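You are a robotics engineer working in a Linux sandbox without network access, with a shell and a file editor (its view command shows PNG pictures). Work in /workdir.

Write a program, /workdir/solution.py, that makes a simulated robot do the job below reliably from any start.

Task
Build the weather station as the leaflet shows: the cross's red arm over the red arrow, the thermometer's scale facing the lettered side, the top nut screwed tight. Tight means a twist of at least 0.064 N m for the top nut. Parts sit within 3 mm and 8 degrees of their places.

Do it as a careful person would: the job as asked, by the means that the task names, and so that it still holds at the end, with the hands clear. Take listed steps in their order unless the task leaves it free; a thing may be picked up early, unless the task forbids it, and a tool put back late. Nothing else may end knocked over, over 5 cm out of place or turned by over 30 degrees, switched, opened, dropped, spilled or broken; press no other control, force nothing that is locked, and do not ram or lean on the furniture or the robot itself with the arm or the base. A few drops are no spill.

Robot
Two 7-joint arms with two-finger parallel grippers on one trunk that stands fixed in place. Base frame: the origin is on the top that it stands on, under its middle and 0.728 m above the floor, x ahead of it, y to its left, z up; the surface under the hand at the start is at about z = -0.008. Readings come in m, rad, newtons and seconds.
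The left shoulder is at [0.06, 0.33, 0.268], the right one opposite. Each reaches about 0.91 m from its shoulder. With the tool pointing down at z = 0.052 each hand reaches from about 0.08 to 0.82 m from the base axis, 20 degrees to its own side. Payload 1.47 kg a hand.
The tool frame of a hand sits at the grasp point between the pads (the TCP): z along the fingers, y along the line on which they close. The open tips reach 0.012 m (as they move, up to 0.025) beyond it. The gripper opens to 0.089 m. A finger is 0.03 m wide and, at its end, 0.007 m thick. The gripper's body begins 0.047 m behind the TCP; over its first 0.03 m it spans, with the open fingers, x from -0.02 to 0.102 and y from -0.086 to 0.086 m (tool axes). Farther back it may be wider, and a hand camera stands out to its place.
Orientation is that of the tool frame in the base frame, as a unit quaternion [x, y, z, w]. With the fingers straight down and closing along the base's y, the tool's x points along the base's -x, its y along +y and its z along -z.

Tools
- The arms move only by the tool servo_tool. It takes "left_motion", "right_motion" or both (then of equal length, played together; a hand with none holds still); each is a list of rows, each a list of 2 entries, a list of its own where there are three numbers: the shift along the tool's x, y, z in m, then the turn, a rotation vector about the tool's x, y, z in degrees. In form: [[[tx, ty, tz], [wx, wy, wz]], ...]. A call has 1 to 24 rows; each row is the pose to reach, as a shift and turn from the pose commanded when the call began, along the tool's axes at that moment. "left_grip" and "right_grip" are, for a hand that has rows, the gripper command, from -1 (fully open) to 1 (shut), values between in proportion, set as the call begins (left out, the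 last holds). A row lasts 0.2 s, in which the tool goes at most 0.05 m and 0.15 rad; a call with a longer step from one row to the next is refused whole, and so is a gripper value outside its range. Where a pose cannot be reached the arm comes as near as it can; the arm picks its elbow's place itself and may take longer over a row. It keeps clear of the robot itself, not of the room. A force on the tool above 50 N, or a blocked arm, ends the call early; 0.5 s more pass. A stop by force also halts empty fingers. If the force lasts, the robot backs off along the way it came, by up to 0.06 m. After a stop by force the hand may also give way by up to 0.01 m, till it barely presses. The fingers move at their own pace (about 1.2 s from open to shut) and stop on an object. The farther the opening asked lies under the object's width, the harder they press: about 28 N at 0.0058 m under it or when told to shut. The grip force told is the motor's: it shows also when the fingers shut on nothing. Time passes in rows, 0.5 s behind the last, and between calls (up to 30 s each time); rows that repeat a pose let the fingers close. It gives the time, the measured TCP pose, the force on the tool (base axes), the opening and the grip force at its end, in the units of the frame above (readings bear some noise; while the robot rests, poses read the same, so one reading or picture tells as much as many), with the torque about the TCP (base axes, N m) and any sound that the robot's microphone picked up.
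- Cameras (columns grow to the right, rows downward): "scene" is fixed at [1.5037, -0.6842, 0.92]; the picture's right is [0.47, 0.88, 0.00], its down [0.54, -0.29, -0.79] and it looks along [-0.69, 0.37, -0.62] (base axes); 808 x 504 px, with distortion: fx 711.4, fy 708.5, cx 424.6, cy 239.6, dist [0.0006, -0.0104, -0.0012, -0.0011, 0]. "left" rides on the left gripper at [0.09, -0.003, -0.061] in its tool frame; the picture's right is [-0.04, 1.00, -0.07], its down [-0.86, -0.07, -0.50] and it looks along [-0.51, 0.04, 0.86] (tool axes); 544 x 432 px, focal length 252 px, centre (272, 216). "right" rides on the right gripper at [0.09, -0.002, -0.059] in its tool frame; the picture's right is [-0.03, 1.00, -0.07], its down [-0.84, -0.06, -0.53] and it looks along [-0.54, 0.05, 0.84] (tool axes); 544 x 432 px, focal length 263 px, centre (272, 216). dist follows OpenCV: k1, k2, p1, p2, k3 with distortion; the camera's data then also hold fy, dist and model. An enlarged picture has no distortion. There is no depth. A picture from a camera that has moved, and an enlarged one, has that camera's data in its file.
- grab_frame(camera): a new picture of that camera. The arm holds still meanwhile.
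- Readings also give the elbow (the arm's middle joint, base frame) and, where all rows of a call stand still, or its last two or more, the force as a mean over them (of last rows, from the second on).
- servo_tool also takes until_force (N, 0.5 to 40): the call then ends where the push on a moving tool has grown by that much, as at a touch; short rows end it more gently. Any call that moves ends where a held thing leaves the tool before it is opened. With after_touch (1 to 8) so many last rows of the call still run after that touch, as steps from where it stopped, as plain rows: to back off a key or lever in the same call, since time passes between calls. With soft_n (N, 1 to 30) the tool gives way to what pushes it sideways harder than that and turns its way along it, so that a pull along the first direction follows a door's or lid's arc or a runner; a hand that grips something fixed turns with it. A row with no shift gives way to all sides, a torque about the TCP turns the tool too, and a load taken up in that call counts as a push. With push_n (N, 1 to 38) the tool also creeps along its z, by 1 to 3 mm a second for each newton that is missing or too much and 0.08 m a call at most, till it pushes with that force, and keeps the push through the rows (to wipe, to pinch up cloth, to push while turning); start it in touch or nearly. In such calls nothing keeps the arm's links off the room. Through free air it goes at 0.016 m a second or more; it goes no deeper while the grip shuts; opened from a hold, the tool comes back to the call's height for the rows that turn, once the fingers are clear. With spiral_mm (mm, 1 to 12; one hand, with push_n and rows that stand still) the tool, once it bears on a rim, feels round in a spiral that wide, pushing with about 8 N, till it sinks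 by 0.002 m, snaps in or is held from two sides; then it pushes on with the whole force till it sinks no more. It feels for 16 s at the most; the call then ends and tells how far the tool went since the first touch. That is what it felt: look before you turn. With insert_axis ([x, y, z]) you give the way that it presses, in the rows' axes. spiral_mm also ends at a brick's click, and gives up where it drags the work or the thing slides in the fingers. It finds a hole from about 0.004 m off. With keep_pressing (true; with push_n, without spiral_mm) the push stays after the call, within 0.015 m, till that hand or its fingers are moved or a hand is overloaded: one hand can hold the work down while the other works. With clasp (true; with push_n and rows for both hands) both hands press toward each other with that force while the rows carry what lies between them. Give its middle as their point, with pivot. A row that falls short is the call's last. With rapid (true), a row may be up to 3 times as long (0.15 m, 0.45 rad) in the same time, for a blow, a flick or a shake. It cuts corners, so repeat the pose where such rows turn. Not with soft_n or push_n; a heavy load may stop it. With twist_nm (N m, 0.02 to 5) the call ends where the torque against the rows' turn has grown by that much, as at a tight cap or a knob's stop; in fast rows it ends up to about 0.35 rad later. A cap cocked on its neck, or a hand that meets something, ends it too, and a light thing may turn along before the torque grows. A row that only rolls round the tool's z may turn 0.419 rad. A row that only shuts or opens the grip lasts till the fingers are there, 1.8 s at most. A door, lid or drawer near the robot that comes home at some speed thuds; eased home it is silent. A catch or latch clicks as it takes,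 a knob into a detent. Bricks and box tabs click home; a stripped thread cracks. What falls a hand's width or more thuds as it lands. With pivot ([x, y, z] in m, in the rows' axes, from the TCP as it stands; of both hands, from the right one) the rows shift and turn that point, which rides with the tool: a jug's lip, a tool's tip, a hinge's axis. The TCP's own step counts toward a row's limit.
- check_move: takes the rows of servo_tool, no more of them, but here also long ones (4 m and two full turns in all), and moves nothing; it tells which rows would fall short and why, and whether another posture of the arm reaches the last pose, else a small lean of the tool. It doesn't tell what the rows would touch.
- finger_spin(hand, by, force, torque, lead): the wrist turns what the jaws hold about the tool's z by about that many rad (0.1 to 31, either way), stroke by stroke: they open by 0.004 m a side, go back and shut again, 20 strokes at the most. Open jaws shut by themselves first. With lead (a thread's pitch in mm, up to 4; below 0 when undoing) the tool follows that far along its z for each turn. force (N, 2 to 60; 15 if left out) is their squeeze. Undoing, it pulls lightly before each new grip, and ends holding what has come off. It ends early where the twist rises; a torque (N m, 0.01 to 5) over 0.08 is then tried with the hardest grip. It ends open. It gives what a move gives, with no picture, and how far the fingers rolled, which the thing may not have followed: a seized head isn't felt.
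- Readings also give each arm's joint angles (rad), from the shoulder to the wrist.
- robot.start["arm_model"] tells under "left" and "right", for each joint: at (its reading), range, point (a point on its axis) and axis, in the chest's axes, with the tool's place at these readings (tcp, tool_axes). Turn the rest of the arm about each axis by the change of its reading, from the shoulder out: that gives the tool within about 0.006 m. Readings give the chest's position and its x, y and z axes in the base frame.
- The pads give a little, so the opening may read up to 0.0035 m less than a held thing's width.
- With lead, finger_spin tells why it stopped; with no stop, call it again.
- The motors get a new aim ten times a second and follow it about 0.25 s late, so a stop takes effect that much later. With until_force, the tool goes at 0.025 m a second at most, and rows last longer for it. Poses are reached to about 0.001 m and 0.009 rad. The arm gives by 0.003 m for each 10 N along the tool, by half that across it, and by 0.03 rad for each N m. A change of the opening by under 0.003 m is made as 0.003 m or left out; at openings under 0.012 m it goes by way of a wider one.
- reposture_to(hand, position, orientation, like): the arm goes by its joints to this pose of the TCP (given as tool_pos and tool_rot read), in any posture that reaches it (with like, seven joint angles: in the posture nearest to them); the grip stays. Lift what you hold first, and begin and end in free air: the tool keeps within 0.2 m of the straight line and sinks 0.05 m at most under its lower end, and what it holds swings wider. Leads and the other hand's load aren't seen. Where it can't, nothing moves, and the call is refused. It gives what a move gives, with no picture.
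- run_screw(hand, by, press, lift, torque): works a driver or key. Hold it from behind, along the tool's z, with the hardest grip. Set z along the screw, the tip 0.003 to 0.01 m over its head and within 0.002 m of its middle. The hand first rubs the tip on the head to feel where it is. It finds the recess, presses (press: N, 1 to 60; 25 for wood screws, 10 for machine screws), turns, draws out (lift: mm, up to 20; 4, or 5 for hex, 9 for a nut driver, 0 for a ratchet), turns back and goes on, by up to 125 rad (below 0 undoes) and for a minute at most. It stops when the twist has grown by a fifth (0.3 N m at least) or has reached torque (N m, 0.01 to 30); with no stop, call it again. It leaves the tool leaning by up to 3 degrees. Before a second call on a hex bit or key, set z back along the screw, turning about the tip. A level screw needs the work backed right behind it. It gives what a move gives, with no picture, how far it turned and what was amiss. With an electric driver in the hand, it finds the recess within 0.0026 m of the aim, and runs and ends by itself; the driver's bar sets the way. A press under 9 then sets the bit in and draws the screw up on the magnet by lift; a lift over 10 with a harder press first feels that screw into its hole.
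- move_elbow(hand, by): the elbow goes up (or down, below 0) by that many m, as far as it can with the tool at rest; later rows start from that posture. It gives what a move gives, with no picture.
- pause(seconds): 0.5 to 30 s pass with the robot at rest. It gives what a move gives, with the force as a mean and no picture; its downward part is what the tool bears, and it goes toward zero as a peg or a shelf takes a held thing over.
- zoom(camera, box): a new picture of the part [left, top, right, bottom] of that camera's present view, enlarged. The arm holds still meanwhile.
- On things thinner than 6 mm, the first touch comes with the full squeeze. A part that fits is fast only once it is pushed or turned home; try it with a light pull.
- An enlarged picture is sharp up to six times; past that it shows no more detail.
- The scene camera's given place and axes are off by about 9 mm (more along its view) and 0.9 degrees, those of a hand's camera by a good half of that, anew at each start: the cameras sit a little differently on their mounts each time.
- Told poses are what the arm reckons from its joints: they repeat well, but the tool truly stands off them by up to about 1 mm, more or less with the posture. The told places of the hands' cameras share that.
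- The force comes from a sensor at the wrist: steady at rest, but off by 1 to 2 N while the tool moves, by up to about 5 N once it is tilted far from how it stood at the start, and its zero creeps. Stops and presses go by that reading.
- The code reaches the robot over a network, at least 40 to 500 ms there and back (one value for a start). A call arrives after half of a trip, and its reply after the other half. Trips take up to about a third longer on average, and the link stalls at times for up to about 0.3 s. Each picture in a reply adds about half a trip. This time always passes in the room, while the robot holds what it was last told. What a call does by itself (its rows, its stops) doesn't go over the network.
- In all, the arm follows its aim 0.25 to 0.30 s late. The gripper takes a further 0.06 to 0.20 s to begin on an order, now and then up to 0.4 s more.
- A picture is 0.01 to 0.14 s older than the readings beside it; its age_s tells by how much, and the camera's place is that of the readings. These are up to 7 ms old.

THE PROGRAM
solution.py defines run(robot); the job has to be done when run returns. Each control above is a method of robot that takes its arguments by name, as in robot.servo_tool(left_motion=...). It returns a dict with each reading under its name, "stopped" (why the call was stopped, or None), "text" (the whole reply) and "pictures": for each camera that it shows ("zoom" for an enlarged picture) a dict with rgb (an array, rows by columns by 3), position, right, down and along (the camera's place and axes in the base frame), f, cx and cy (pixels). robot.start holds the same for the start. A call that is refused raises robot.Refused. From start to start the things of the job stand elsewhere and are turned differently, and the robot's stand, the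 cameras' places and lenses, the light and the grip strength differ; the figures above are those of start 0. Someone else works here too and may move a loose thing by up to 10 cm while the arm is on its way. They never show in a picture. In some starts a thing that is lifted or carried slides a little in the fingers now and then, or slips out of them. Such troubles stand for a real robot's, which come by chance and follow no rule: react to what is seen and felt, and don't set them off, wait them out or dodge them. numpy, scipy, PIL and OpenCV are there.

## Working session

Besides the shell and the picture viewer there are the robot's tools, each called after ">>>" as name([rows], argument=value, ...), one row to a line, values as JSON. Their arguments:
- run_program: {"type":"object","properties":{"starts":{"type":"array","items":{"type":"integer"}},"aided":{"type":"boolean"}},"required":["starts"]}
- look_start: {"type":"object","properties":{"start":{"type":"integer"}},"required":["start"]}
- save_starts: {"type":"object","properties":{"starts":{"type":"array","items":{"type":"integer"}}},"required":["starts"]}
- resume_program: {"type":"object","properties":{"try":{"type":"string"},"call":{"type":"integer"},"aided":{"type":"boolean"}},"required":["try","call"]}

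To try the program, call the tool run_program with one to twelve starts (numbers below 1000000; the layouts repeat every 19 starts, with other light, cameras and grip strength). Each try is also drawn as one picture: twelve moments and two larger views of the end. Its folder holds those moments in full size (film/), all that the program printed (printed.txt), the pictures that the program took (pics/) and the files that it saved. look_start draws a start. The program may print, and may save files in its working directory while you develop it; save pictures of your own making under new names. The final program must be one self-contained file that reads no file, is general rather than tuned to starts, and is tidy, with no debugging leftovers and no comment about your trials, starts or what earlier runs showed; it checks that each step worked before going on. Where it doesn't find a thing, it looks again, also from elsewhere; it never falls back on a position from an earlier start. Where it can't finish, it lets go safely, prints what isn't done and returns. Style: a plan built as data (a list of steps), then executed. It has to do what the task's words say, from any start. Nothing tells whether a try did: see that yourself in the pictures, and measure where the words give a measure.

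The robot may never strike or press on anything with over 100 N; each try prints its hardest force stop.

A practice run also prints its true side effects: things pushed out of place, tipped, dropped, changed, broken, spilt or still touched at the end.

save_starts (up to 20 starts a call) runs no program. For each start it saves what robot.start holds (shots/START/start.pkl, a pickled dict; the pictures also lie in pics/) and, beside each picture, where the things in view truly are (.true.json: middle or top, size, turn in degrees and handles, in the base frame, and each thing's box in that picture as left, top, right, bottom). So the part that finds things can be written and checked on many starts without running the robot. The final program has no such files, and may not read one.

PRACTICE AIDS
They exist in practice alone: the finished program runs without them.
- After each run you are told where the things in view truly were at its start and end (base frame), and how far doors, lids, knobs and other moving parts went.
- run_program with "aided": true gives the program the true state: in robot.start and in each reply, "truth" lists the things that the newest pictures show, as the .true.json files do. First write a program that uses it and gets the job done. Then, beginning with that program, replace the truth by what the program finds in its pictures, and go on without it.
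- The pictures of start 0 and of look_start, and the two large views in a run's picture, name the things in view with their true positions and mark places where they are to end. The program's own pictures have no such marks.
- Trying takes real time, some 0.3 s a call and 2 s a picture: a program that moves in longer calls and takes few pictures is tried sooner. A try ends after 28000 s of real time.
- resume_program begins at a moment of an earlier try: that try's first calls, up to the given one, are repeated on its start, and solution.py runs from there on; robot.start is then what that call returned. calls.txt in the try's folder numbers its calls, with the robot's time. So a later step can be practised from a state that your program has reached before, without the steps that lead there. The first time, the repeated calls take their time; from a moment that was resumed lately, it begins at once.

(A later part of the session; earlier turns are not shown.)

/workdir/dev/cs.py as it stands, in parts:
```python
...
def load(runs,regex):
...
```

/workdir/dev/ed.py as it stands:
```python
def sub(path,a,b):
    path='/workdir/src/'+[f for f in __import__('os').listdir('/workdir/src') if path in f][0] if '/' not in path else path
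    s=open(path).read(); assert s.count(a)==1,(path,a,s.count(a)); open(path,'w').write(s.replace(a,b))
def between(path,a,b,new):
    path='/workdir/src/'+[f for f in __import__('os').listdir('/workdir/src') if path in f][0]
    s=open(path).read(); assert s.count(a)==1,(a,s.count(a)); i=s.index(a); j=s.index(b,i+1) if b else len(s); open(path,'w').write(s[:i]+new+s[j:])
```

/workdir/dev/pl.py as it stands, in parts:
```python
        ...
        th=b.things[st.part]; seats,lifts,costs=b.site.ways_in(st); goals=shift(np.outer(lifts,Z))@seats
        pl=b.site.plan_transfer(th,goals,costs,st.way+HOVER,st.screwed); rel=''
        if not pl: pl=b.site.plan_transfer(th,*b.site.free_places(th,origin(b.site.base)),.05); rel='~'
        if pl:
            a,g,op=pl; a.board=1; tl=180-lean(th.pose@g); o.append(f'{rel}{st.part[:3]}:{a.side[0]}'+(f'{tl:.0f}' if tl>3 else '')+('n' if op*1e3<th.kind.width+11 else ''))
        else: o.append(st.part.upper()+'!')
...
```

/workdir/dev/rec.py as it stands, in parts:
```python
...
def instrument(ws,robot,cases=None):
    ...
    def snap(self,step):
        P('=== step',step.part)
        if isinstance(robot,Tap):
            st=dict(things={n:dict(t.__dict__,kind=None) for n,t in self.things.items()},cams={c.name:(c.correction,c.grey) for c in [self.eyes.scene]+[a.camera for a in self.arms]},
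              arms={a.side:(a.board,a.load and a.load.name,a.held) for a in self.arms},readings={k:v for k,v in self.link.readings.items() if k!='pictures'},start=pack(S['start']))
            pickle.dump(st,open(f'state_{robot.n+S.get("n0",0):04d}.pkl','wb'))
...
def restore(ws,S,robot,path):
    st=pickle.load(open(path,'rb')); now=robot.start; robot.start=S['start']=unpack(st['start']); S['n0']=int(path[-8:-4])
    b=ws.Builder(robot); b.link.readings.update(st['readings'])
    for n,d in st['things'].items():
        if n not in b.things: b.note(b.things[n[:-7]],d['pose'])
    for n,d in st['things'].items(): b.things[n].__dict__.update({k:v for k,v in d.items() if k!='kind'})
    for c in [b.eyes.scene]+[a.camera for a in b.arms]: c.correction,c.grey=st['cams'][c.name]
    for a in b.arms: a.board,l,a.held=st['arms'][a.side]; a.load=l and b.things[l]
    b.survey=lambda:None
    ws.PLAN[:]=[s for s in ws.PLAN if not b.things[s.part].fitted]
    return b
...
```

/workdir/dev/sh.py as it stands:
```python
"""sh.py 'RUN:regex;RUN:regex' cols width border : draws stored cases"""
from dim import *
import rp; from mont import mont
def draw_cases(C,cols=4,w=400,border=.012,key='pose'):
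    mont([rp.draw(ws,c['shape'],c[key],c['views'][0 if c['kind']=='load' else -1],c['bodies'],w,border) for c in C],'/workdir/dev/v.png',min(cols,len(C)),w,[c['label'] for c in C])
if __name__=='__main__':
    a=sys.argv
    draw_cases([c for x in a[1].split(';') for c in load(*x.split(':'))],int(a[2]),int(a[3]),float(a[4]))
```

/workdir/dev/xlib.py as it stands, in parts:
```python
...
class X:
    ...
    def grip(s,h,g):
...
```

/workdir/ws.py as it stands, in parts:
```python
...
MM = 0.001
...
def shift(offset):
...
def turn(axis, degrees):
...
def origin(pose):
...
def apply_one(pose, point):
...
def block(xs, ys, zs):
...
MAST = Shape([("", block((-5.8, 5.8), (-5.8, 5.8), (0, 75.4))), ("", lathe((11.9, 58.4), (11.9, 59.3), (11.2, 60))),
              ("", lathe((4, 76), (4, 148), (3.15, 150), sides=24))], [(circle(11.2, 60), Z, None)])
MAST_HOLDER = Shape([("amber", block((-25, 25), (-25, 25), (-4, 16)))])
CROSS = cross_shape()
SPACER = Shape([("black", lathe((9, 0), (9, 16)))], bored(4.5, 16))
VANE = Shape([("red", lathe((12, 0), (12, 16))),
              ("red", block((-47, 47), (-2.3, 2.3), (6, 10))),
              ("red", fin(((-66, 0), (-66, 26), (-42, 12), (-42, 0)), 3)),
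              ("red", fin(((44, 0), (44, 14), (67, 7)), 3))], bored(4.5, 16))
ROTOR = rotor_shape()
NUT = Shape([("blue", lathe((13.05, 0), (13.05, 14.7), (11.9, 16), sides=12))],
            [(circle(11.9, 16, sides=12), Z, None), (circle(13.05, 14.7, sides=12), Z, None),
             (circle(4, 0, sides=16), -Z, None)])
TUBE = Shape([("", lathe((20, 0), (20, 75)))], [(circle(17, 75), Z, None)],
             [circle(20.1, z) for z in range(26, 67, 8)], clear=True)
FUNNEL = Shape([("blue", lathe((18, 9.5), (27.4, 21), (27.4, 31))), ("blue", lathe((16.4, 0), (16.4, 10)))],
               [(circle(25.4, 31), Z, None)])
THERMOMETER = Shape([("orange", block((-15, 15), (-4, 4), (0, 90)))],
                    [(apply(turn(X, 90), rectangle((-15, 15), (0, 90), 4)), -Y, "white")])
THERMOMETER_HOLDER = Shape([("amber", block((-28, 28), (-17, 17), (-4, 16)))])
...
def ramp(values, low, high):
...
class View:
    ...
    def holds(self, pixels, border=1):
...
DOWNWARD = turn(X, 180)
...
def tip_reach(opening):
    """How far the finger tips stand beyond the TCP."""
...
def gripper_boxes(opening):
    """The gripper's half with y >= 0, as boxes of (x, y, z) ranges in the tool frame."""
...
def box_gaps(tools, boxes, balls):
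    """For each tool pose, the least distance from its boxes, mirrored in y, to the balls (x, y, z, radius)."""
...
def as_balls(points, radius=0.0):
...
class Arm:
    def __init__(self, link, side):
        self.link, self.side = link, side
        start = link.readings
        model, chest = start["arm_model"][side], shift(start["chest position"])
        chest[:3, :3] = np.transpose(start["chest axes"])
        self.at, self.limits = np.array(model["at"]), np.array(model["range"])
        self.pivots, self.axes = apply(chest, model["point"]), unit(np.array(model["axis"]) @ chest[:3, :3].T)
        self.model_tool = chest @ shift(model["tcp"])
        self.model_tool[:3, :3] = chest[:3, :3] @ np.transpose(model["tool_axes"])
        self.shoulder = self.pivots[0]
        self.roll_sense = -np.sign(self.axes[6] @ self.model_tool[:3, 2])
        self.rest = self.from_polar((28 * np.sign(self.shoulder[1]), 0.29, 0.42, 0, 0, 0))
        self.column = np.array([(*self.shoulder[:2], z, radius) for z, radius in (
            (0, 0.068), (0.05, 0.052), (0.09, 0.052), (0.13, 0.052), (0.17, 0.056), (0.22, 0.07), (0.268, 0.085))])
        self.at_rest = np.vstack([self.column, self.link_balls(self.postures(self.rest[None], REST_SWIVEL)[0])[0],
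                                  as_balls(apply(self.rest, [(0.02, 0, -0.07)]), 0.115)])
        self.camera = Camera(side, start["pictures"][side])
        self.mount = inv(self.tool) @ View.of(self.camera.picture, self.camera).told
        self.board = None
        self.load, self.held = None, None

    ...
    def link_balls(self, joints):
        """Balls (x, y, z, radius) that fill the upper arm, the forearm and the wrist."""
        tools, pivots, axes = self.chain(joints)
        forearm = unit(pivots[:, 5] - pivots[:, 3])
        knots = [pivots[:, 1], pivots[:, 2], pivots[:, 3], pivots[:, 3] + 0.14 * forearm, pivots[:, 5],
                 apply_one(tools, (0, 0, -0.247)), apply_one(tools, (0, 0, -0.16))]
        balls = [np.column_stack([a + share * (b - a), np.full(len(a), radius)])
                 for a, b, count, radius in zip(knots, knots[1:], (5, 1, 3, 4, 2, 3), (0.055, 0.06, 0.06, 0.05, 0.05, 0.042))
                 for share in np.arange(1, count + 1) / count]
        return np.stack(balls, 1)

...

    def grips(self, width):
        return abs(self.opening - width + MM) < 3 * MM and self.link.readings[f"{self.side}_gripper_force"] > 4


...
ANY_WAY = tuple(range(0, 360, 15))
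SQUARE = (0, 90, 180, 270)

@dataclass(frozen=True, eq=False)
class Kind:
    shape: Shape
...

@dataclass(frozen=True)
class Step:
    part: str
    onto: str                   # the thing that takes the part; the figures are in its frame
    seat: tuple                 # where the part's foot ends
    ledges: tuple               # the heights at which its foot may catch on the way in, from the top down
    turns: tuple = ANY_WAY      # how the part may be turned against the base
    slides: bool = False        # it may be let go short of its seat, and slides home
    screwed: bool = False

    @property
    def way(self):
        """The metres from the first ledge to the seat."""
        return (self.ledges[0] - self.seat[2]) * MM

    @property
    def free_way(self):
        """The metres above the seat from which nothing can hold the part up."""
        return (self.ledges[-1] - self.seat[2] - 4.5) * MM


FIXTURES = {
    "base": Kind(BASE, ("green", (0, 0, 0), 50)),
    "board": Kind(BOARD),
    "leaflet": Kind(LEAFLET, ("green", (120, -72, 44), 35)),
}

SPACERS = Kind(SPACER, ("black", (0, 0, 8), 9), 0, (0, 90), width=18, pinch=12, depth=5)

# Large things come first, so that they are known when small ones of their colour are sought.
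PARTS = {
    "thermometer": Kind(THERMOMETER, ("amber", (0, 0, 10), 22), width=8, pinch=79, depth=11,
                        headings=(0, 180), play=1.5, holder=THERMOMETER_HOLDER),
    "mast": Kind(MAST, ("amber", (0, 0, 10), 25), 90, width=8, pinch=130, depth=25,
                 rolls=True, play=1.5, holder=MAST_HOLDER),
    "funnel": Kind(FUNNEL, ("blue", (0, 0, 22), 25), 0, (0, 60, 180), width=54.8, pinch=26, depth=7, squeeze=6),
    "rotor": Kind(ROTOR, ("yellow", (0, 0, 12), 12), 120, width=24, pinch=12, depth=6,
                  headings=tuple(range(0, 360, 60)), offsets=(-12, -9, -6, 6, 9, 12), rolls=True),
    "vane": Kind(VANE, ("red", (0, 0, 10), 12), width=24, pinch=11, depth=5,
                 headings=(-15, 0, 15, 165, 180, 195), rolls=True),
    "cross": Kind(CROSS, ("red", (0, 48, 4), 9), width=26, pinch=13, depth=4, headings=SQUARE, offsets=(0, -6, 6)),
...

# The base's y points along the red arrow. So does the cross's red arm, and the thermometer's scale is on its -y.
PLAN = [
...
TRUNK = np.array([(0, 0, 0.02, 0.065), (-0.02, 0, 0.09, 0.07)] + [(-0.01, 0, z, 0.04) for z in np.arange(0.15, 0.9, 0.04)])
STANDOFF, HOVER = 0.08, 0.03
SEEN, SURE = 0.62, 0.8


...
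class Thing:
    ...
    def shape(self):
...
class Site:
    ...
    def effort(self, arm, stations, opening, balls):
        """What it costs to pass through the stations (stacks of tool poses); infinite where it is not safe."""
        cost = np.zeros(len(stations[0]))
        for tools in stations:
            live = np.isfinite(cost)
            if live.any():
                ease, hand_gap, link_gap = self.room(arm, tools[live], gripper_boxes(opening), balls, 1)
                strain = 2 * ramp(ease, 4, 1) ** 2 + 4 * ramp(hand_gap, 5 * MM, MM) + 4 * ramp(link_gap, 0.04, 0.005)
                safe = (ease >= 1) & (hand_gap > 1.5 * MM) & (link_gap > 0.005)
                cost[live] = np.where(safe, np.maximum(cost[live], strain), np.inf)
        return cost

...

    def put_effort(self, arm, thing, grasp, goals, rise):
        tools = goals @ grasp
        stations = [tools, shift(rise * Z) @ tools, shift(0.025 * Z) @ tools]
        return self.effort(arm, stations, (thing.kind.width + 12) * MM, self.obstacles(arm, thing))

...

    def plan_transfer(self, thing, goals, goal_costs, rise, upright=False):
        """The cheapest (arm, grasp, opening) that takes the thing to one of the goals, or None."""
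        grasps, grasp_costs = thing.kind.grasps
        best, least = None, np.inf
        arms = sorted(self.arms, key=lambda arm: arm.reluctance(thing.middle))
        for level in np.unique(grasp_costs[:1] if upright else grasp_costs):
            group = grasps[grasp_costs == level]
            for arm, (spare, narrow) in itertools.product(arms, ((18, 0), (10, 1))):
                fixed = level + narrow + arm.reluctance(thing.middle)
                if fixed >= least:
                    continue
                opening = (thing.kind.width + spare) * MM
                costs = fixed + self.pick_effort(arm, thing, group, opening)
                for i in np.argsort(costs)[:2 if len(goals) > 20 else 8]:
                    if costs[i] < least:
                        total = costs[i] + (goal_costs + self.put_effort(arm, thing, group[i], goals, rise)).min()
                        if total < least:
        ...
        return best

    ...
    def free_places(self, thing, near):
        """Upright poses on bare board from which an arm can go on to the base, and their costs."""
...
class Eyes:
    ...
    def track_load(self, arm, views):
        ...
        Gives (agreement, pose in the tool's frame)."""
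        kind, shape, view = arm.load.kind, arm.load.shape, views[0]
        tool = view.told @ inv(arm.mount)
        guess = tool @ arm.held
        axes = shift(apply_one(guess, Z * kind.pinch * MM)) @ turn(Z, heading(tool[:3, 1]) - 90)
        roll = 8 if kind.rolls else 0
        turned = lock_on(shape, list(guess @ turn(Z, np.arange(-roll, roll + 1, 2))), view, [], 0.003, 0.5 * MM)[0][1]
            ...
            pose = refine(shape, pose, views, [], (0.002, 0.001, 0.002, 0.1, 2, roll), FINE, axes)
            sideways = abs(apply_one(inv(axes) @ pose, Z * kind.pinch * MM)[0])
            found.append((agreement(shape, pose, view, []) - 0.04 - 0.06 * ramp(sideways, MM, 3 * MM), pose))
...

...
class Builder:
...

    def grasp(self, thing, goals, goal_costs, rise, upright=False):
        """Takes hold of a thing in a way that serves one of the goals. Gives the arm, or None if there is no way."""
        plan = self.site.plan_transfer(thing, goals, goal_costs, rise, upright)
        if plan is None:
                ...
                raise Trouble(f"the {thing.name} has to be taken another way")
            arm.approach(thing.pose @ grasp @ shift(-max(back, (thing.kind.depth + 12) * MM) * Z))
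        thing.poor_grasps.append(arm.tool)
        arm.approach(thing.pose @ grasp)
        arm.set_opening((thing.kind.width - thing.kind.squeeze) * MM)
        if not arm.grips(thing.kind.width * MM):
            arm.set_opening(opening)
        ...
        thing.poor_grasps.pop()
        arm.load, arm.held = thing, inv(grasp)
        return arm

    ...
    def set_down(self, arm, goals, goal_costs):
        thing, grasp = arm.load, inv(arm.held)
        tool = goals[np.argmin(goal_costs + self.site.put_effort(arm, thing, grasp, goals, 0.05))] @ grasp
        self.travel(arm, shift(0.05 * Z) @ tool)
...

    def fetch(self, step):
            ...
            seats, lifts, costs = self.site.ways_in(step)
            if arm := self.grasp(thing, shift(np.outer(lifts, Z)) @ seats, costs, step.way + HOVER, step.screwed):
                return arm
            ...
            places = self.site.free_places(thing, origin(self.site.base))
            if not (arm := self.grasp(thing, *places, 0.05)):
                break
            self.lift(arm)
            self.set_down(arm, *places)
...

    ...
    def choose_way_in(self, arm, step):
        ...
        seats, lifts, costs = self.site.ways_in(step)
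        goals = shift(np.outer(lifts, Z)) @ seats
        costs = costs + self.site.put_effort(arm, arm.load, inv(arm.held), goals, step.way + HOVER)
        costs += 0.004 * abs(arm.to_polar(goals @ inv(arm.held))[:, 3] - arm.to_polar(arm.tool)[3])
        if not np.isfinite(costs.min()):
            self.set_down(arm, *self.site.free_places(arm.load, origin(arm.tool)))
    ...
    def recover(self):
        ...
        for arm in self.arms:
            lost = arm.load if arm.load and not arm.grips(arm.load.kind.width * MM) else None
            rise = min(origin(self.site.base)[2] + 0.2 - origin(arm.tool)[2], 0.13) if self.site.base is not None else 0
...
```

```bash
cd /workdir/dev && cat > e1.py <<'E'
from ed import *
between('50_plan','@dataclass(frozen=True, eq=False)\nclass Kind:','@dataclass(frozen=True)\nclass Step','''@dataclass(frozen=True)
class Grip:
    point: tuple                    # the point of the thing that lies between the pads
    width: float
    depth: float                    # how far the finger tips reach past that point
    headings: tuple = ANY_WAY       # the directions that the tool's x may have on the thing
    offsets: tuple = (0, -8, 8)     # where the point may lie along the pads
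    squeeze: float = 8              # how far under the width the jaws are told to go
    rolls: bool = False             # the thing can turn about its axis as the pads close

    def opening(self, spare):
        return (self.width + spare) * MM

    @lru_cache(maxsize=None)
    def grasps(self, shape):
        """Tool poses in the shape's frame, and what each costs for being leant or off centre; cheapest first."""
        direction, tilt, offset = block(self.headings, range(-60, 61, 10), self.offsets).T
        back = self.depth * MM - tip_reach(self.opening(0))
        tools = (shift(np.multiply(self.point, MM)) @ turn(Z, direction) @ turn(Y, tilt) @ DOWNWARD
                 @ shift(np.outer(offset * MM, X) + back * Z))
        costs = 0.15 * abs(tilt) + 0.2 * abs(offset)
        fits = box_gaps(tools, gripper_boxes(self.opening(4)), as_balls(shape.cloud)) > MM
        order = np.argsort(costs[fits], kind="stable")
        return tools[fits][order], costs[fits][order]


@dataclass(frozen=True, eq=False)
class Kind:
    shape: Shape
    spot: tuple = None              # colour, point and radius of the patch that gives it away in a picture
    grips: tuple = ()               # the first is the one to fit it with; the others only bring it within reach
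    period: int = 360               # the turn after which it looks the same; 0 if it is round
    rests: tuple = (0,)             # the turns about its x in which it can lie
    play: float = 0.3               # how far it may lean where it stands
    holder: Shape = None            # the block that it comes in

    @cached_property
    def packed(self):
        return self.shape + self.holder if self.holder else self.shape


''')
between('50_plan','SPACERS = Kind',"# The base's y points",'''SPACERS = Kind(SPACER, ("black", (0, 0, 8), 9), [Grip((0, 0, 12), 18, 5)], period=0, rests=(0, 90))
CUPS = [Grip(tuple(apply_one(turn(Z, angle), (53, -5, 14))), 14, 6, (angle, angle + 180)) for angle in (0, 120, 240)]

# Large things come first, so that they are known when small ones of their colour are sought.
PARTS = {
    "thermometer": Kind(THERMOMETER, ("amber", (0, 0, 10), 22), [Grip((0, 0, 79), 8, 11, (0, 180))],
                        play=1.5, holder=THERMOMETER_HOLDER),
    "mast": Kind(MAST, ("amber", (0, 0, 10), 25), [Grip((0, 0, 130), 8, 25, rolls=True)],
                 period=90, play=1.5, holder=MAST_HOLDER),
    "funnel": Kind(FUNNEL, ("blue", (0, 0, 22), 25), [Grip((0, 0, 26), 54.8, 7, squeeze=6)],
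                   period=0, rests=(0, 60, 180)),
    "rotor": Kind(ROTOR, ("yellow", (0, 0, 12), 12),
                  [Grip((0, 0, 12), 24, 6, tuple(range(0, 360, 60)), (-12, -9, -6, 6, 9, 12), rolls=True), *CUPS],
                  period=120),
    "vane": Kind(VANE, ("red", (0, 0, 10), 12), [Grip((0, 0, 11), 24, 5, (-15, 0, 15, 165, 180, 195), rolls=True)]),
    "cross": Kind(CROSS, ("red", (0, 48, 4), 9), [Grip((0, 0, 13), 26, 4, SQUARE, (0, -6, 6))]),
    "tube": Kind(TUBE, ("striped", (0, 0, 42), 20), [Grip((0, 0, 63), 40, 13, squeeze=6)], period=0, rests=(0, 90)),
    "nut": Kind(NUT, ("blue", (0, 0, 10), 13), [Grip((0, 0, 10), 25.5, 5)], period=30),
    "lower spacer": SPACERS,
    "upper spacer": SPACERS,
}

''')
sub('50_plan','    grips: tuple = ()               # the first','    grips: list = ()                # the first')
sub('60_site','''    def put_effort(self, arm, thing, grasp, goals, rise):''','''    def put_effort(self, arm, thing, grip, grasp, goals, rise):''')
sub('60_site','(thing.kind.width + 12) * MM, self.obstacles','grip.opening(LET_GO), self.obstacles')
sub('60_site','STANDOFF, HOVER = 0.08, 0.03\n','STANDOFF, HOVER = 0.08, 0.03\nLET_GO = 12     # the millimetres by which the jaws open to let go\n')
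sub('60_site','def plan_transfer(self, thing, goals,','def plan_transfer(self, thing, grip, goals,')
sub('60_site','thing.kind.grasps\n','grip.grasps(thing.shape)\n')
sub('60_site','(thing.kind.width + spare) * MM','grip.opening(spare)')
sub('60_site','self.put_effort(arm, thing, group[i], goals, rise)','self.put_effort(arm, thing, grip, group[i], goals, rise)')
sub('60_site','(link_gap > 0.005)','(link_gap > 0)')
sub('60_site','ramp(link_gap, 0.04, 0.005)','ramp(link_gap, 0.04, 0)')
sub('40_arm','(0.055, 0.06, 0.06, 0.05, 0.05, 0.042)','(0.05, 0.06, 0.06, 0.05, 0.05, 0.042)')
sub('40_arm','self.load, self.held = None, None','self.load, self.grip, self.held = None, None, None')
sub('70_eyes','kind, shape, view = arm.load.kind, arm.load.shape, views[0]','shape, pinch, view = arm.load.shape, np.multiply(arm.grip.point, MM), views[0]')
sub('70_eyes','apply_one(guess, Z * kind.pinch * MM)','apply_one(guess, pinch)')
sub('70_eyes','8 if kind.rolls','8 if arm.grip.rolls')
sub('70_eyes','pose, Z * kind.pinch * MM)','pose, pinch)')
sub('80_b','def grasp(self, thing, goals,','def grasp(self, thing, grip, goals,')
sub('80_b','plan_transfer(thing, goals,','plan_transfer(thing, grip, goals,')
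sub('80_b','(thing.kind.depth + 12)','(grip.depth + 12)')
sub('80_b','(thing.kind.width - thing.kind.squeeze) * MM','grip.opening(-grip.squeeze)')
sub('80_b','arm.grips(thing.kind.width * MM)','arm.holds(grip)')
sub('80_b','arm.load, arm.held = thing, inv(grasp)','arm.load, arm.grip, arm.held = thing, grip, inv(grasp)')
sub('80_b','(thing.kind.width + 12) * MM','arm.grip.opening(LET_GO)')
sub('80_b','put_effort(arm, thing, grasp, goals, 0.05)','put_effort(arm, thing, arm.grip, grasp, goals, 0.05)')
sub('80_b','put_effort(arm, arm.load, inv(arm.held)','put_effort(arm, arm.load, arm.grip, inv(arm.held)')
sub('80_b','if not np.isfinite(costs.min()):','if not np.isfinite(costs.min()) or arm.grip != arm.load.kind.grips[0]:')
sub('80_b','arm.grips(arm.load.kind.width * MM)','arm.holds(arm.grip)')
sub('80_b','''            if arm := self.grasp(thing, shift(np.outer(lifts, Z)) @ seats, costs, step.way + HOVER, step.screwed):''','''            goals = shift(np.outer(lifts, Z)) @ seats
            if arm := self.grasp(thing, thing.kind.grips[0], goals, costs, step.way + HOVER, step.screwed):''')
sub('80_b','''            if not (arm := self.grasp(thing, *places, 0.05)):
                break
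''','''            arm = next(filter(None, (self.grasp(thing, grip, *places, 0.05) for grip in thing.kind.grips)), None)
            if arm is None:
                break
''')
between('40_arm','    def grips(self, width):',None,'''    def holds(self, grip):
        return abs(self.opening - grip.opening(-1)) < 3 * MM and self.link.readings[f"{self.side}_gripper_force"] > 4


''')
sub('/workdir/dev/rec.py',"(a.board,a.load and a.load.name,a.held)","(a.board,a.load and a.load.name,a.held,a.load and a.load.kind.grips.index(a.grip))")
sub('/workdir/dev/rec.py',"a.board,l,a.held=st['arms'][a.side]; a.load=l and b.things[l]","a.board,l,a.held,g=st['arms'][a.side]; a.load=l and b.things[l]; a.grip=l and a.load.kind.grips[g]")
sub('/workdir/dev/pl.py',"plan_transfer(th,goals","plan_transfer(th,th.kind.grips[0],goals")
sub('/workdir/dev/pl.py',"        if not pl: pl=b.site.plan_transfer(th,*b.site.free_places(th,origin(b.site.base)),.05); rel='~'","""        for gr in th.kind.grips:
            if not pl: pl=b.site.plan_transfer(th,gr,*b.site.free_places(th,origin(b.site.base)),.05); rel+='~'""")
sub('/workdir/dev/pl.py',"th.kind.width","th.kind.grips[0].width")
E
PYTHONPATH=. python e1.py && bash build.sh && grep -n "load\b\|held" cs.py ev.py sh.py | head; (python pl.py 0 1 2 3 4 5 6 7 8 > /tmp/a.txt & python pl.py 9 10 11 12 13 14 15 16 17 18 > /tmp/b.txt; wait; cat /tmp/a.txt /tmp/b.txt)
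```

```text
cs.py:1:"""case store: python cs.py RUN... extracts tracker cases into runs/RUN/cases_*.pkl ; load(runs, regex) gives them for the current ws.py"""
cs.py:16:def load(runs,regex):
cs.py:20:        for c in pickle.load(open(f,'rb')):
cs.py:23:                c['shape']=SH[c['name']]; c['bodies']=[(SH[n],p) for n,p in c['poses'].items() if p is not None and n not in('board',c['name'])] if c['kind']!='load' else []
ev.py:6:    if c['kind']=='load':
ev.py:7:        a=A(); a.load=th; a.held=c['held']; a.mount=c['mount']; sc,h=e.track_load(a,c['views']); return sc,c['views'][0].told@inv(a.mount)@h
ev.py:14:    for c in load(sys.argv[1],sys.argv[2]):
sh.py:5:    mont([rp.draw(ws,c['shape'],c[key],c['views'][0 if c['kind']=='load' else -1],c['bodies'],w,border) for c in C],'/workdir/dev/v.png',min(cols,len(C)),w,[c['label'] for c in C])
sh.py:8:    draw_cases([c for x in a[1].split(';') for c in load(*x.split(':'))],int(a[2]),int(a[3]),float(a[4]))
0 mas:r cro:l low:r van:l upp:r ~~~~rot:r20n ~nut:l10 tub:l fun:r20 the:r10 8s
1 mas:r cro:r low:r van:r upp:r rot:r nut:r tub:r fun:r the:r 3s
2 mas:r cro:r20 low:r van:r upp:l rot:l nut:l tub:r fun:l the:l 3s
3 mas:r cro:r20 low:r van:r upp:l rot:l nut:l tub:l fun:l the:l 2s
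4 mas:r cro:r low:l van:r10 upp:r rot:r nut:r tub:r30 fun:l the:r 4s
5 mas:r cro:r20 low:r van:r upp:l rot:l nut:l tub:l fun:l the:l 2s
6 mas:r cro:r low:r van:r upp:l rot:l nut:l tub:l fun:l the:l 3s
7 mas:r cro:r low:r van:r upp:l rot:l nut:r tub:l fun:l the:l 3s
8 mas:r cro:r low:r van:r upp:l rot:l nut:l tub:l fun:l the:l 3s
9 mas:r cro:r low:r van:r10 upp:r rot:r ~nut:r20 tub:r fun:r the:r 6s
10 mas:r cro:r low:r van:r20 upp:r rot:r ~nut:l tub:r fun:r the:r 3s
11 mas:r cro:l low:r van:r upp:l rot:l nut:l tub:l10 fun:l the:l 2s
12 mas:r cro:r low:r van:r30 upp:r rot:r nut:r tub:r fun:r the:r 3s
13 mas:r cro:r low:r van:r upp:l rot:l nut:l tub:l fun:l the:l 2s
14 mas:r cro:r low:r van:r30 upp:r rot:r nut:r tub:r fun:r the:r 3s
15 mas:r cro:r20 low:r van:r upp:l rot:l nut:l tub:l fun:l the:l 2s
16 mas:r cro:r low:r van:r upp:l rot:l nut:l tub:l fun:r the:l 2s
17 mas:r cro:r low:r van:r upp:r rot:r nut:r tub:r fun:r the:r 2s
18 mas:r cro:r low:r10 van:r upp:l rot:l nut:l tub:l fun:l25 the:l 3s
```

```bash
cd /workdir/dev && sed -i "s/a=A(); a.load=th;/a=A(); a.load=th; a.grip=th.kind.grips[0];/" ev.py && cat sv.py vt.py && cat ../solution.py
```

```text
"""survey test on the 010 panoramas and recorded runs"""
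import sys,glob; from lay import *
import rec
def sources():
    for s in range(10):
        r=pickle.load(open(f'/workdir/runs/010_start{s}/survey.pkl','rb')); yield f'010s{s}',r['start'],[p for _,p in r['tiles']],r['scene']['truth']+r['start']['truth']
    for pat in sys.argv[1:]:
        for d in sorted(glob.glob('/workdir/runs/'+pat)):
            Rr=pickle.load(open(d+'/rec_000.pkl','rb')); z=[rec.unpack(x[2]) for x in Rr if x[0]=='zoom'][:9]
            yield d[-12:],rec.unpack(Rr[0][2]),[x['pictures']['zoom'] for x in z],[t for x in Rr[:30] if not isinstance(x[2],str) for t in x[2].get('truth',[])]
for tag,start,tiles,T in sources():
    r=R(); r.start=start; b=Builder(r); v=pano(dict(start=start,tiles=[(0,t) for t in tiles])); t0=time.time()
    f=b.site.search(b.things['base'],v,np.array([.45,0,0]),.7); o=[f'base{f[0][0]:.2f}']
    b.things['base'].pose=b.things['board'].pose=levelled(f[0][1]); b.site.rebase(b.eyes.calibrate([v],BASE+BOARD,(.009,.9),(.02,2)))
    tb=[t for t in T if t['name']==TN['base']]; off=np.array(tb[0]['centre'])-b.things['base'].middle if tb else 0
    for th in list(b.things.values()):
        if th.pose is None:
            f=b.site.search(th,v,origin(b.site.base)-BASE_HEIGHT*Z,.65)
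            def good(p): return any(norm((apply_one(p,th.shape.middle)+off-t['centre'])[:2])<(.035 if th.name in('leaflet','rotor') else .02) for t in T if t['name']==TN[th.name])
            o.append(th.name[:3]+' '.join(f'{s:.2f}'[1:]+('' if good(p) else 'X') for s,p in f[:2]))
            if f and good(f[0][1]):
                b.note(th,f[0][1])
                if th.name=='thermometer': o[-1]+='/%d'%b.eyes.scale_side(th,v)
    print(tag,*o,f'{time.time()-t0:.0f}s')
import sys,pickle,time; sys.path.insert(0,'/workdir'); sys.path.insert(0,'/workdir/dev')
from ws import *
from PIL import Image
from mont import mont
def pano(rec):
    cam=Camera('scene',rec['start']['pictures']['scene']); w=View.of(cam.picture,cam)
    out=replace(w,rgb=np.zeros((*w.size[::-1]*3,3),np.uint8),focal=w.focal*3,centre=(w.centre+.5)*3-.5)
    for b,p in rec['tiles']:
        t=View.of(p,cam); s=out.focal[0]/t.focal[0]; o=out.centre-s*t.centre
        cv2.warpAffine(t.rgb,np.array([[s,0,o[0]],[0,s,o[1]]]),tuple(out.size),out.rgb,cv2.INTER_LINEAR,cv2.BORDER_TRANSPARENT)
    return out
def truth(rec,name):
    return [t for t in rec['start']['truth'] if name in t['name']]
def draw(shape,pose,view,bodies=(),size=300,border=.01):
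    p=view.patch(apply(pose,shape.corners),border,1e-5); s=size/max(p.size)
    im=cv2.resize(p.rgb.astype(np.uint8),None,fx=s,fy=s,interpolation=cv2.INTER_CUBIC)
    for u in outline(shape,pose,p,bodies)[1]:
        u=(u+.5)*s-.5; cv2.circle(im,(int(u[0]*16),int(u[1]*16)),10,(255,0,255),-1,cv2.LINE_AA,4)
    return im
SH={'mast':MAST,'direction cross':CROSS,'spacer':SPACER,'wind vane':VANE,'wind cup rotor':ROTOR,'rain tube':TUBE,'rain funnel':FUNNEL,'thermometer':THERMOMETER,'top nut':NUT}
def tpose(t):
    c=np.array(t['centre']); R=turn(Z,t['yaw']); c[2]=t['foot_top_z'][0]
    if 'rotor' in t['name']: c-=.013*R[:3,0]
    return shift(c)@R
def grey_of(v,T):
    i,_=visible_skin(BOARD,T,v,[(BASE,T)]); i=i[BOARD.normal[i,2]>.9]
    u=np.round(v.project(apply(T,BOARD.skin[i]))).astype(int); return np.median(v.rgb[u[:,1],u[:,0]],0)
TN={'mast':'mast','cross':'direction cross','vane':'wind vane','rotor':'wind cup rotor','tube':'rain tube','funnel':'rain funnel','thermometer':'thermometer','nut':'top nut','lower spacer':'spacer','upper spacer':'spacer','leaflet':'leaflet','base':'weather station base'}
import sys; sys.path.insert(0,'/workdir/dev')
import rec
def run(robot): rec.run(robot)
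```

>>> run_program(starts=[16,1,12,9], aided=true)

```text
start 16: the program ran to its end; ended at 935 s after 438 calls; force stops 0; side effects: none; picture: runs/016_start16/film.png
truly, at the start (base frame, m): mast middle [0.422, -0.208, 0.079], turned -89.0 degrees; direction cross middle [0.449, -0.351, 0.008], turned 47.0 degrees; spacer middle [0.507, -0.192, 0.008], turned -74.0 degrees; wind vane middle [0.662, -0.316, 0.013], turned 71.0 degrees; spacer middle [0.46, 0.221, 0.008], turned 68.0 degrees; wind cup rotor middle [0.609, 0.334, 0.013], turned 109.0 degrees; rain tube middle [0.365, 0.353, 0.037], turned -106.0 degrees; rain funnel middle [0.289, 0.248, 0.006], turned -102.0 degrees; thermometer middle [0.415, 0.187, 0.049], turned -89.0 degrees; top nut middle [0.601, 0.137, 0.008], turned -31.0 degrees; leaflet middle [0.211, -0.072, 0.123], turned 93.0 degrees; weather station base middle [0.508, -0.006, 0.014], turned 91.0 degrees; grey work board middle [0.528, -0.006, 0.005], turned 91.0 degrees; orange t-shirt middle [0.286, 0.582, 0.001], its own corners (two of the hem, then the upper outer ends) [[0.256, 0.691, 0.004], [0.332, 0.691, -0.002], [0.352, 0.613, 0.0], [0.222, 0.61, 0.001]], the middle of its top edge [0.279, 0.693, 0.0], 28% lying open
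truly, at the end (base frame, m): mast middle [0.509, -0.006, 0.085], turned -90.0 degrees; direction cross middle [0.509, -0.006, 0.078], turned 92.0 degrees; spacer middle [0.509, -0.006, 0.093], turned -34.0 degrees; wind vane middle [0.508, -0.006, 0.114], turned 106.0 degrees; spacer middle [0.509, -0.006, 0.125], turned 45.0 degrees; wind cup rotor middle [0.511, 0.008, 0.147], turned 80.0 degrees; rain tube middle [0.511, -0.112, 0.047], turned -59.0 degrees; rain funnel middle [0.512, -0.112, 0.09], turned -161.0 degrees; thermometer middle [0.507, 0.098, 0.055], turned 91.0 degrees; top nut middle [0.509, -0.006, 0.159], turned -44.0 degrees; orange t-shirt middle [0.286, 0.582, 0.001], its own corners (two of the hem, then the upper outer ends) [[0.256, 0.691, 0.004], [0.332, 0.691, -0.002], [0.352, 0.613, 0.0], [0.222, 0.61, 0.001]], the middle of its top edge [0.279, 0.693, 0.0], 28% lying open
10 placed; 3 troubles; The weather station is built.

start 1: the program ran to its end; ended at 875 s after 439 calls; force stops 0; side effects: none; picture: runs/016_start1/film.png
truly, at the start (base frame, m): mast middle [0.4, -0.563, 0.081], turned -100.0 degrees; direction cross middle [0.376, -0.703, 0.01], turned -112.0 degrees; spacer middle [0.501, -0.54, 0.01], turned 14.0 degrees; wind vane middle [0.63, -0.64, 0.015], turned 67.0 degrees; spacer middle [0.648, -0.301, 0.01], turned 79.0 degrees; wind cup rotor middle [0.674, 0.008, 0.016], turned -10.0 degrees; rain tube middle [0.452, 0.084, 0.031], turned -63.0 degrees; rain funnel middle [0.438, -0.022, 0.018], turned 75.0 degrees; thermometer middle [0.418, -0.169, 0.051], turned -93.0 degrees; top nut middle [0.654, -0.118, 0.01], turned -143.0 degrees; leaflet middle [0.229, -0.285,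 0.126], turned 85.0 degrees; weather station base middle [0.499, -0.368, 0.016], turned 87.0 degrees; grey work board middle [0.519, -0.369, 0.008], turned 87.0 degrees; orange t-shirt middle [0.314, 0.233, 0.004], its own corners (two of the hem, then the upper outer ends) [[0.292, 0.344, 0.007], [0.367, 0.339, 0.001], [0.382, 0.26, 0.002], [0.253, 0.265, 0.004]], the middle of its top edge [0.315, 0.344, 0.002], 28% lying open
truly, at the end (base frame, m): mast middle [0.499, -0.368, 0.087], turned -4.0 degrees; direction cross middle [0.499, -0.367, 0.08], turned 87.0 degrees; spacer middle [0.499, -0.368, 0.128], turned 44.0 degrees; wind vane middle [0.499, -0.367, 0.117], turned 89.0 degrees; spacer middle [0.499, -0.368, 0.096], turned 75.0 degrees; wind cup rotor middle [0.508, -0.378, 0.15], turned -48.0 degrees; rain tube middle [0.493, -0.473, 0.05], turned -126.0 degrees; rain funnel middle [0.493, -0.473, 0.093], turned 11.0 degrees; thermometer middle [0.504, -0.263, 0.057], turned 87.0 degrees; top nut middle [0.499, -0.368, 0.161], turned -169.0 degrees; leaflet middle [0.229, -0.285, 0.126], turned 85.0 degrees
10 placed; 2 troubles; The weather station is built.

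start 12: the program ran to its end; ended at 945 s after 533 calls; force stops 0; side effects: none; picture: runs/016_start12/film.png
truly, at the start (base frame, m): mast middle [0.451, -0.605, 0.079], turned -88.0 degrees; direction cross middle [0.42, -0.7, 0.008], turned 102.0 degrees; spacer middle [0.619, -0.476, 0.008], turned 13.0 degrees; wind vane middle [0.705, -0.723, 0.013], turned 73.0 degrees; spacer middle [0.408, -0.142, 0.008], turned 109.0 degrees; wind cup rotor middle [0.602, -0.057, 0.014], turned -168.0 degrees; rain tube middle [0.471, 0.047, 0.028], turned -3.0 degrees; rain funnel middle [0.678, -0.182, 0.015], turned -126.0 degrees; thermometer middle [0.436, -0.21, 0.049], turned -88.0 degrees; top nut middle [0.498, -0.118, 0.008], turned -83.0 degrees; leaflet middle [0.24, -0.31, 0.123], turned 85.0 degrees; weather station base middle [0.533, -0.402, 0.014], turned 92.0 degrees; grey work board middle [0.553, -0.401, 0.005], turned 92.0 degrees; orange t-shirt middle [0.298, 0.181, 0.002], its own corners (two of the hem, then the upper outer ends) [[0.267, 0.29, 0.004], [0.342, 0.291, -0.002], [0.364, 0.213, 0.0], [0.234, 0.208, 0.002]], the middle of its top edge [0.29, 0.292, 0.0], 28% lying open
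truly, at the end (base frame, m): mast middle [0.534, -0.402, 0.085], turned -91.0 degrees; direction cross middle [0.534, -0.402, 0.078], turned 90.0 degrees; spacer middle [0.534, -0.402, 0.126], turned 10.0 degrees; wind vane middle [0.534, -0.401, 0.115], turned 44.0 degrees; spacer middle [0.534, -0.402, 0.094], turned 78.0 degrees; wind cup rotor middle [0.522, -0.393, 0.148], turned 144.0 degrees; rain tube middle [0.538, -0.507, 0.047], turned -60.0 degrees; rain funnel middle [0.538, -0.507, 0.09], turned -169.0 degrees; thermometer middle [0.53, -0.297, 0.055], turned 92.0 degrees; top nut middle [0.534, -0.402, 0.159], turned -107.0 degrees; leaflet middle [0.261, -0.312, 0.123], turned 87.0 degrees
10 placed; 5 troubles; The weather station is built.

start 9: the program ran to its end; ended at 968 s after 531 calls; force stops 0; side effects: none; picture: runs/016_start9/film.png
truly, at the start (base frame, m): mast middle [0.416, -0.548, 0.079], turned 7.0 degrees; direction cross middle [0.448, -0.675, 0.007], turned -149.0 degrees; spacer middle [0.618, -0.438, 0.007], turned -24.0 degrees; wind vane middle [0.651, -0.74, 0.012], turned -143.0 degrees; spacer middle [0.551, 0.095, -0.002], turned -109.0 degrees; wind cup rotor middle [0.667, 0.01, 0.013], turned -10.0 degrees; rain tube middle [0.6, -0.201, 0.037], turned -56.0 degrees; rain funnel middle [0.571, -0.065, 0.015], turned -12.0 degrees; thermometer middle [0.42, -0.153, 0.048], turned -91.0 degrees; top nut middle [0.303, -0.079, -0.002], turned 12.0 degrees; leaflet middle [0.25, -0.326, 0.123], turned 89.0 degrees; weather station base middle [0.508, -0.349, 0.013], turned 89.0 degrees; grey work board middle [0.528, -0.349, 0.005], turned 89.0 degrees; orange t-shirt middle [0.301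, 0.245, 0.001], its own corners (two of the hem, then the upper outer ends) [[0.274, 0.355, 0.004], [0.349, 0.353, -0.002], [0.367, 0.274, 0.0], [0.238, 0.274, 0.001]], the middle of its top edge [0.297, 0.356, 0.0], 28% lying open
truly, at the end (base frame, m): mast middle [0.508, -0.349, 0.085], turned -3.0 degrees; direction cross middle [0.508, -0.349, 0.077], turned 87.0 degrees; spacer middle [0.508, -0.349, 0.093], turned -12.0 degrees; wind vane middle [0.508, -0.349, 0.114], turned -108.0 degrees; spacer middle [0.508, -0.348, 0.125], turned -159.0 degrees; wind cup rotor middle [0.517, -0.359, 0.147], turned -50.0 degrees; rain tube middle [0.508, -0.454, 0.047], turned -116.0 degrees; rain funnel middle [0.508, -0.454, 0.09], turned -72.0 degrees; thermometer middle [0.509, -0.243, 0.054], turned 90.0 degrees; top nut middle [0.508, -0.349, 0.159], turned -34.0 degrees; leaflet middle [0.253, -0.325, 0.123], turned 89.0 degrees
10 placed; 4 troubles; The weather station is built.
```

```bash
cd /workdir && cat dev/lg.sh; for s in 16 1 12 9; do echo "--- $s"; grep -B3 Trouble runs/016_start$s/out.txt | cut -c1-170; done
```

```text
#!/bin/bash
# lg.sh RUN [from-regex] [n]
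sed -e "s/servo_tool //; s/ [a-z0-9 (]*hand): the force on the tool changed by as much as was asked/ touch/" /workdir/runs/$1/out.txt | awk -v p="${2:-.}" '$0~p{f=1} f' | head -${3:-200} | cut -c1-330
--- 16
[  66 t137 c16] track cross 0.27 (-4.4 -2.2 -0.1) (-0.0 -0.0 7.9) ERR(-29.7 -36.3 -1.1) yaw9 tilt0/0
[  67 t137 c17] search cross right ['0.96 (474.1 -318.1 -0.9) l0']
[  69 t141 c17] track cross 0.97 (-0.3 0.3 -0.2) (-0.0 0.0 0.0) ERR(-0.2 -0.8 -1.0) yaw-0 tilt0/0
Trouble: the cross was not where it had been
--
[ 247 t629 c29] track tube 0.84 (0.0 -0.2 0.4) (-0.0 0.0 -0.0) ERR(0.3 -0.6 0.5) yaw-0 tilt0/0
[ 256 t647 c31] load tube 0.89 (0.2 -0.1 -0.0) (-0.0 -0.2 0.0) ERR(-0.5 -0.6 0.1) yaw-0 tilt1/1 w 0.0401 17.0
[ 256 t647 c31] socket base (-0.1 0.4 -0.0) (0.0 0.0 -0.0) ERR(0.2 0.0 -0.8) yaw-0 tilt0/0
Trouble: the tube did not go home
      touches (-0.3 -0.4 0.6) (-0.3 0.7 -0.0) (0.7 -0.6 1.0) (1.2 0.6 -0.7) (-0.2 -0.7 1.1) (1.3 0.8 -1.1) (-0.5 1.2 -1.1) (0.9 -0.3 0.5) (1.4 0.8 -1.2) (-0.4 0.0 -1.3) (
[ 358 t784 c31] === step tube
[ 362 t786 c32] load tube 0.83 (-14.0 0.1 -2.3) (-0.1 -15.1 -0.0) ERR(-0.1 -0.3 -0.0) yaw0 tilt15/15 w 0.0394 16.7
Trouble: the tube has moved in the fingers
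--- 1
[  43 t93 c10] track mast 0.84 (0.3 0.8 -0.0) (-0.1 0.3 -10.5) ERR(0.6 -0.6 -0.8) yaw-3 tilt0/0
[  45 t96 c11] track mast 0.84 (-0.1 -0.1 0.4) (0.1 0.0 5.8) ERR(0.5 -0.8 -0.5) yaw3 tilt0/0
[  53 t109 c11] load mast 0.75 (0.2 -0.4 17.1) (-0.1 -1.7 -1.5) ERR(2.2 -2.1 3.9) yaw2 tilt2/0 w 0.008 25.7
Trouble: the mast has moved in the fingers
--
[  73 t142 c13] track cross 0.20 (3.2 -1.0 -0.1) (0.1 -0.0 -8.1) ERR(-66.7 -39.8 -0.8) yaw-0 tilt0/0
[  74 t142 c14] search cross right ['0.96 (446.6 -664.5 1.6) l0']
[  76 t146 c14] track cross 0.97 (-0.0 -1.0 -0.4) (0.0 0.1 0.0) ERR(0.5 -0.5 -0.8) yaw0 tilt0/0
Trouble: the cross was not where it had been
--- 12
[ 231 t370 c59] track vane 0.96 (0.8 0.1 0.1) (-0.1 0.0 -0.1) ERR(-0.7 -2.4 -0.6) yaw-0 tilt0/0
[ 233 t374 c59] track vane 0.94 (0.1 0.5 0.3) (-0.1 0.0 0.0) ERR(-0.6 -1.9 -0.3) yaw-0 tilt0/0
[ 235 t376 c59]    servo_tool {'until_force': 5} the arm was blocked (upper arm on something outside) [0.7062, -0.7146, 0.0497] [0.0, -0.7, -0.5] []
Trouble: the right hand met something
--
[ 239 t383 c60] track vane 0.95 (0.0 -0.2 -0.3) (0.1 -0.0 -0.0) ERR(-0.6 -2.1 -0.6) yaw-0 tilt0/0
[ 241 t386 c60] track vane 0.95 (0.1 0.6 0.5) (-0.1 -0.0 0.0) ERR(-0.5 -1.4 -0.1) yaw-0 tilt0/0
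[ 243 t390 c60]    servo_tool {'until_force': 5} the arm was blocked (upper arm on something outside) [0.702, -0.7162, 0.0564] [0.3, -1.0, -0.2] []
Trouble: the right hand met something
--
[ 249 t400 c62] track vane 0.94 (-0.3 0.0 0.1) (-0.1 0.0 -0.1) ERR(-0.6 -2.1 -0.5) yaw-0 tilt0/0
[ 252 t404 c62]    servo_tool {} the arm was blocked (upper arm on something outside) [0.7006, -0.7235, 0.049] [0.2, -1.1, -0.3] []
[ 257 t410 c62] load vane 0.83 (4.7 -0.2 4.3) (0.7 -0.0 1.3) ERR(0.2 -0.9 -0.1) yaw-1 tilt0/0 w 0.0228 16.0
Trouble: the vane has moved in the fingers
--
[ 378 t578 c67] track nut 0.00 (5.2 -2.4 -0.1) (0.0 0.0 -14.6) ERR(-16.0 71.7 -0.7) yaw14 tilt0/0
[ 379 t578 c67] search nut right ['0.96 (520.1 -194.5 -0.3) l0']
[ 381 t580 c68] track nut 0.95 (0.1 0.4 -0.3) (0.0 0.1 0.4) ERR(0.2 -1.1 -0.6) yaw0 tilt0/0
Trouble: the nut was not where it had been
--
[ 505 t902 c75] track thermometer 0.82 (-1.6 -14.0 8.2) (-6.0 0.4 -0.4) ERR(0.4 -10.5 6.5) yaw-2 tilt6/0
[ 507 t905 c75] track thermometer 0.85 (-1.0 2.8 -2.3) (0.9 0.8 0.9) ERR(-0.0 -8.4 4.2) yaw-1 tilt5/0
[ 516 t920 c75] load thermometer 0.85 (-13.2 -0.8 5.3) (0.1 -4.3 -0.0) ERR(0.1 -2.1 -1.9) yaw-0 tilt4/5 w 0.008 28.0
Trouble: the thermometer has moved in the fingers
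--- 9
[ 135 t251 c30] track vane 0.93 (0.2 0.1 0.2) (-0.0 0.1 -0.0) ERR(0.9 0.7 1.0) yaw-0 tilt0/0
[ 143 t264 c31] load vane 0.92 (0.8 0.4 -0.2) (-0.1 0.2 -0.7) ERR(-0.8 0.6 1.2) yaw0 tilt1/1 w 0.0232 15.3
[ 143 t264 c31] socket mast (0.1 0.4 -0.1) (0.7 -1.4 1.4) ERR(-1.8 -1.2 -0.5) yaw2 tilt2/0
Trouble: the vane did not go home
--
[ 240 t382 c31] === step vane
[ 244 t383 c32] load vane 0.85 (-1.0 0.0 0.2) (-0.9 -0.0 -4.8) ERR(-0.2 0.3 0.5) yaw-2 tilt1/7 w 0.0221 14.7
[ 244 t383 c32] socket mast (0.3 0.2 0.1) (-2.1 1.4 2.6) ERR(1.9 1.5 -0.3) yaw2 tilt2/0
Trouble: the vane did not go home
--
[ 419 t623 c39] plan nut ('right', [45.7, 0.35, 0.02, 56.16, -16.54, 11.04], 0.044)
[ 422 t629 c40] track nut 0.97 (0.1 -0.1 0.2) (-0.0 0.0 -0.4) ERR(0.2 -1.0 1.0) yaw-1 tilt0/0
[ 424 t632 c40] track nut 0.97 (-0.0 0.4 0.5) (0.1 -0.0 0.1) ERR(0.2 -0.7 1.4) yaw-0 tilt0/0
Trouble: there is no clear way for the right arm
--
      touches (-0.3 -0.2 -0.3)
[ 440 t670 c41]    finger_spin {} the twist at the wrist rose to the torque asked for [0.5057, -0.3492, 0.1901] [0.0, 0.0, 0.4] ['fingers rolled: 0.035']
[ 443 t672 c42] seated nut 0.85 (-6.0 -7.9 0.0) (-0.1 -0.5 20.5) ERR(-6.9 -8.9 -6.5) yaw0 tilt1/0
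Trouble: the nut does not sit in its place
```

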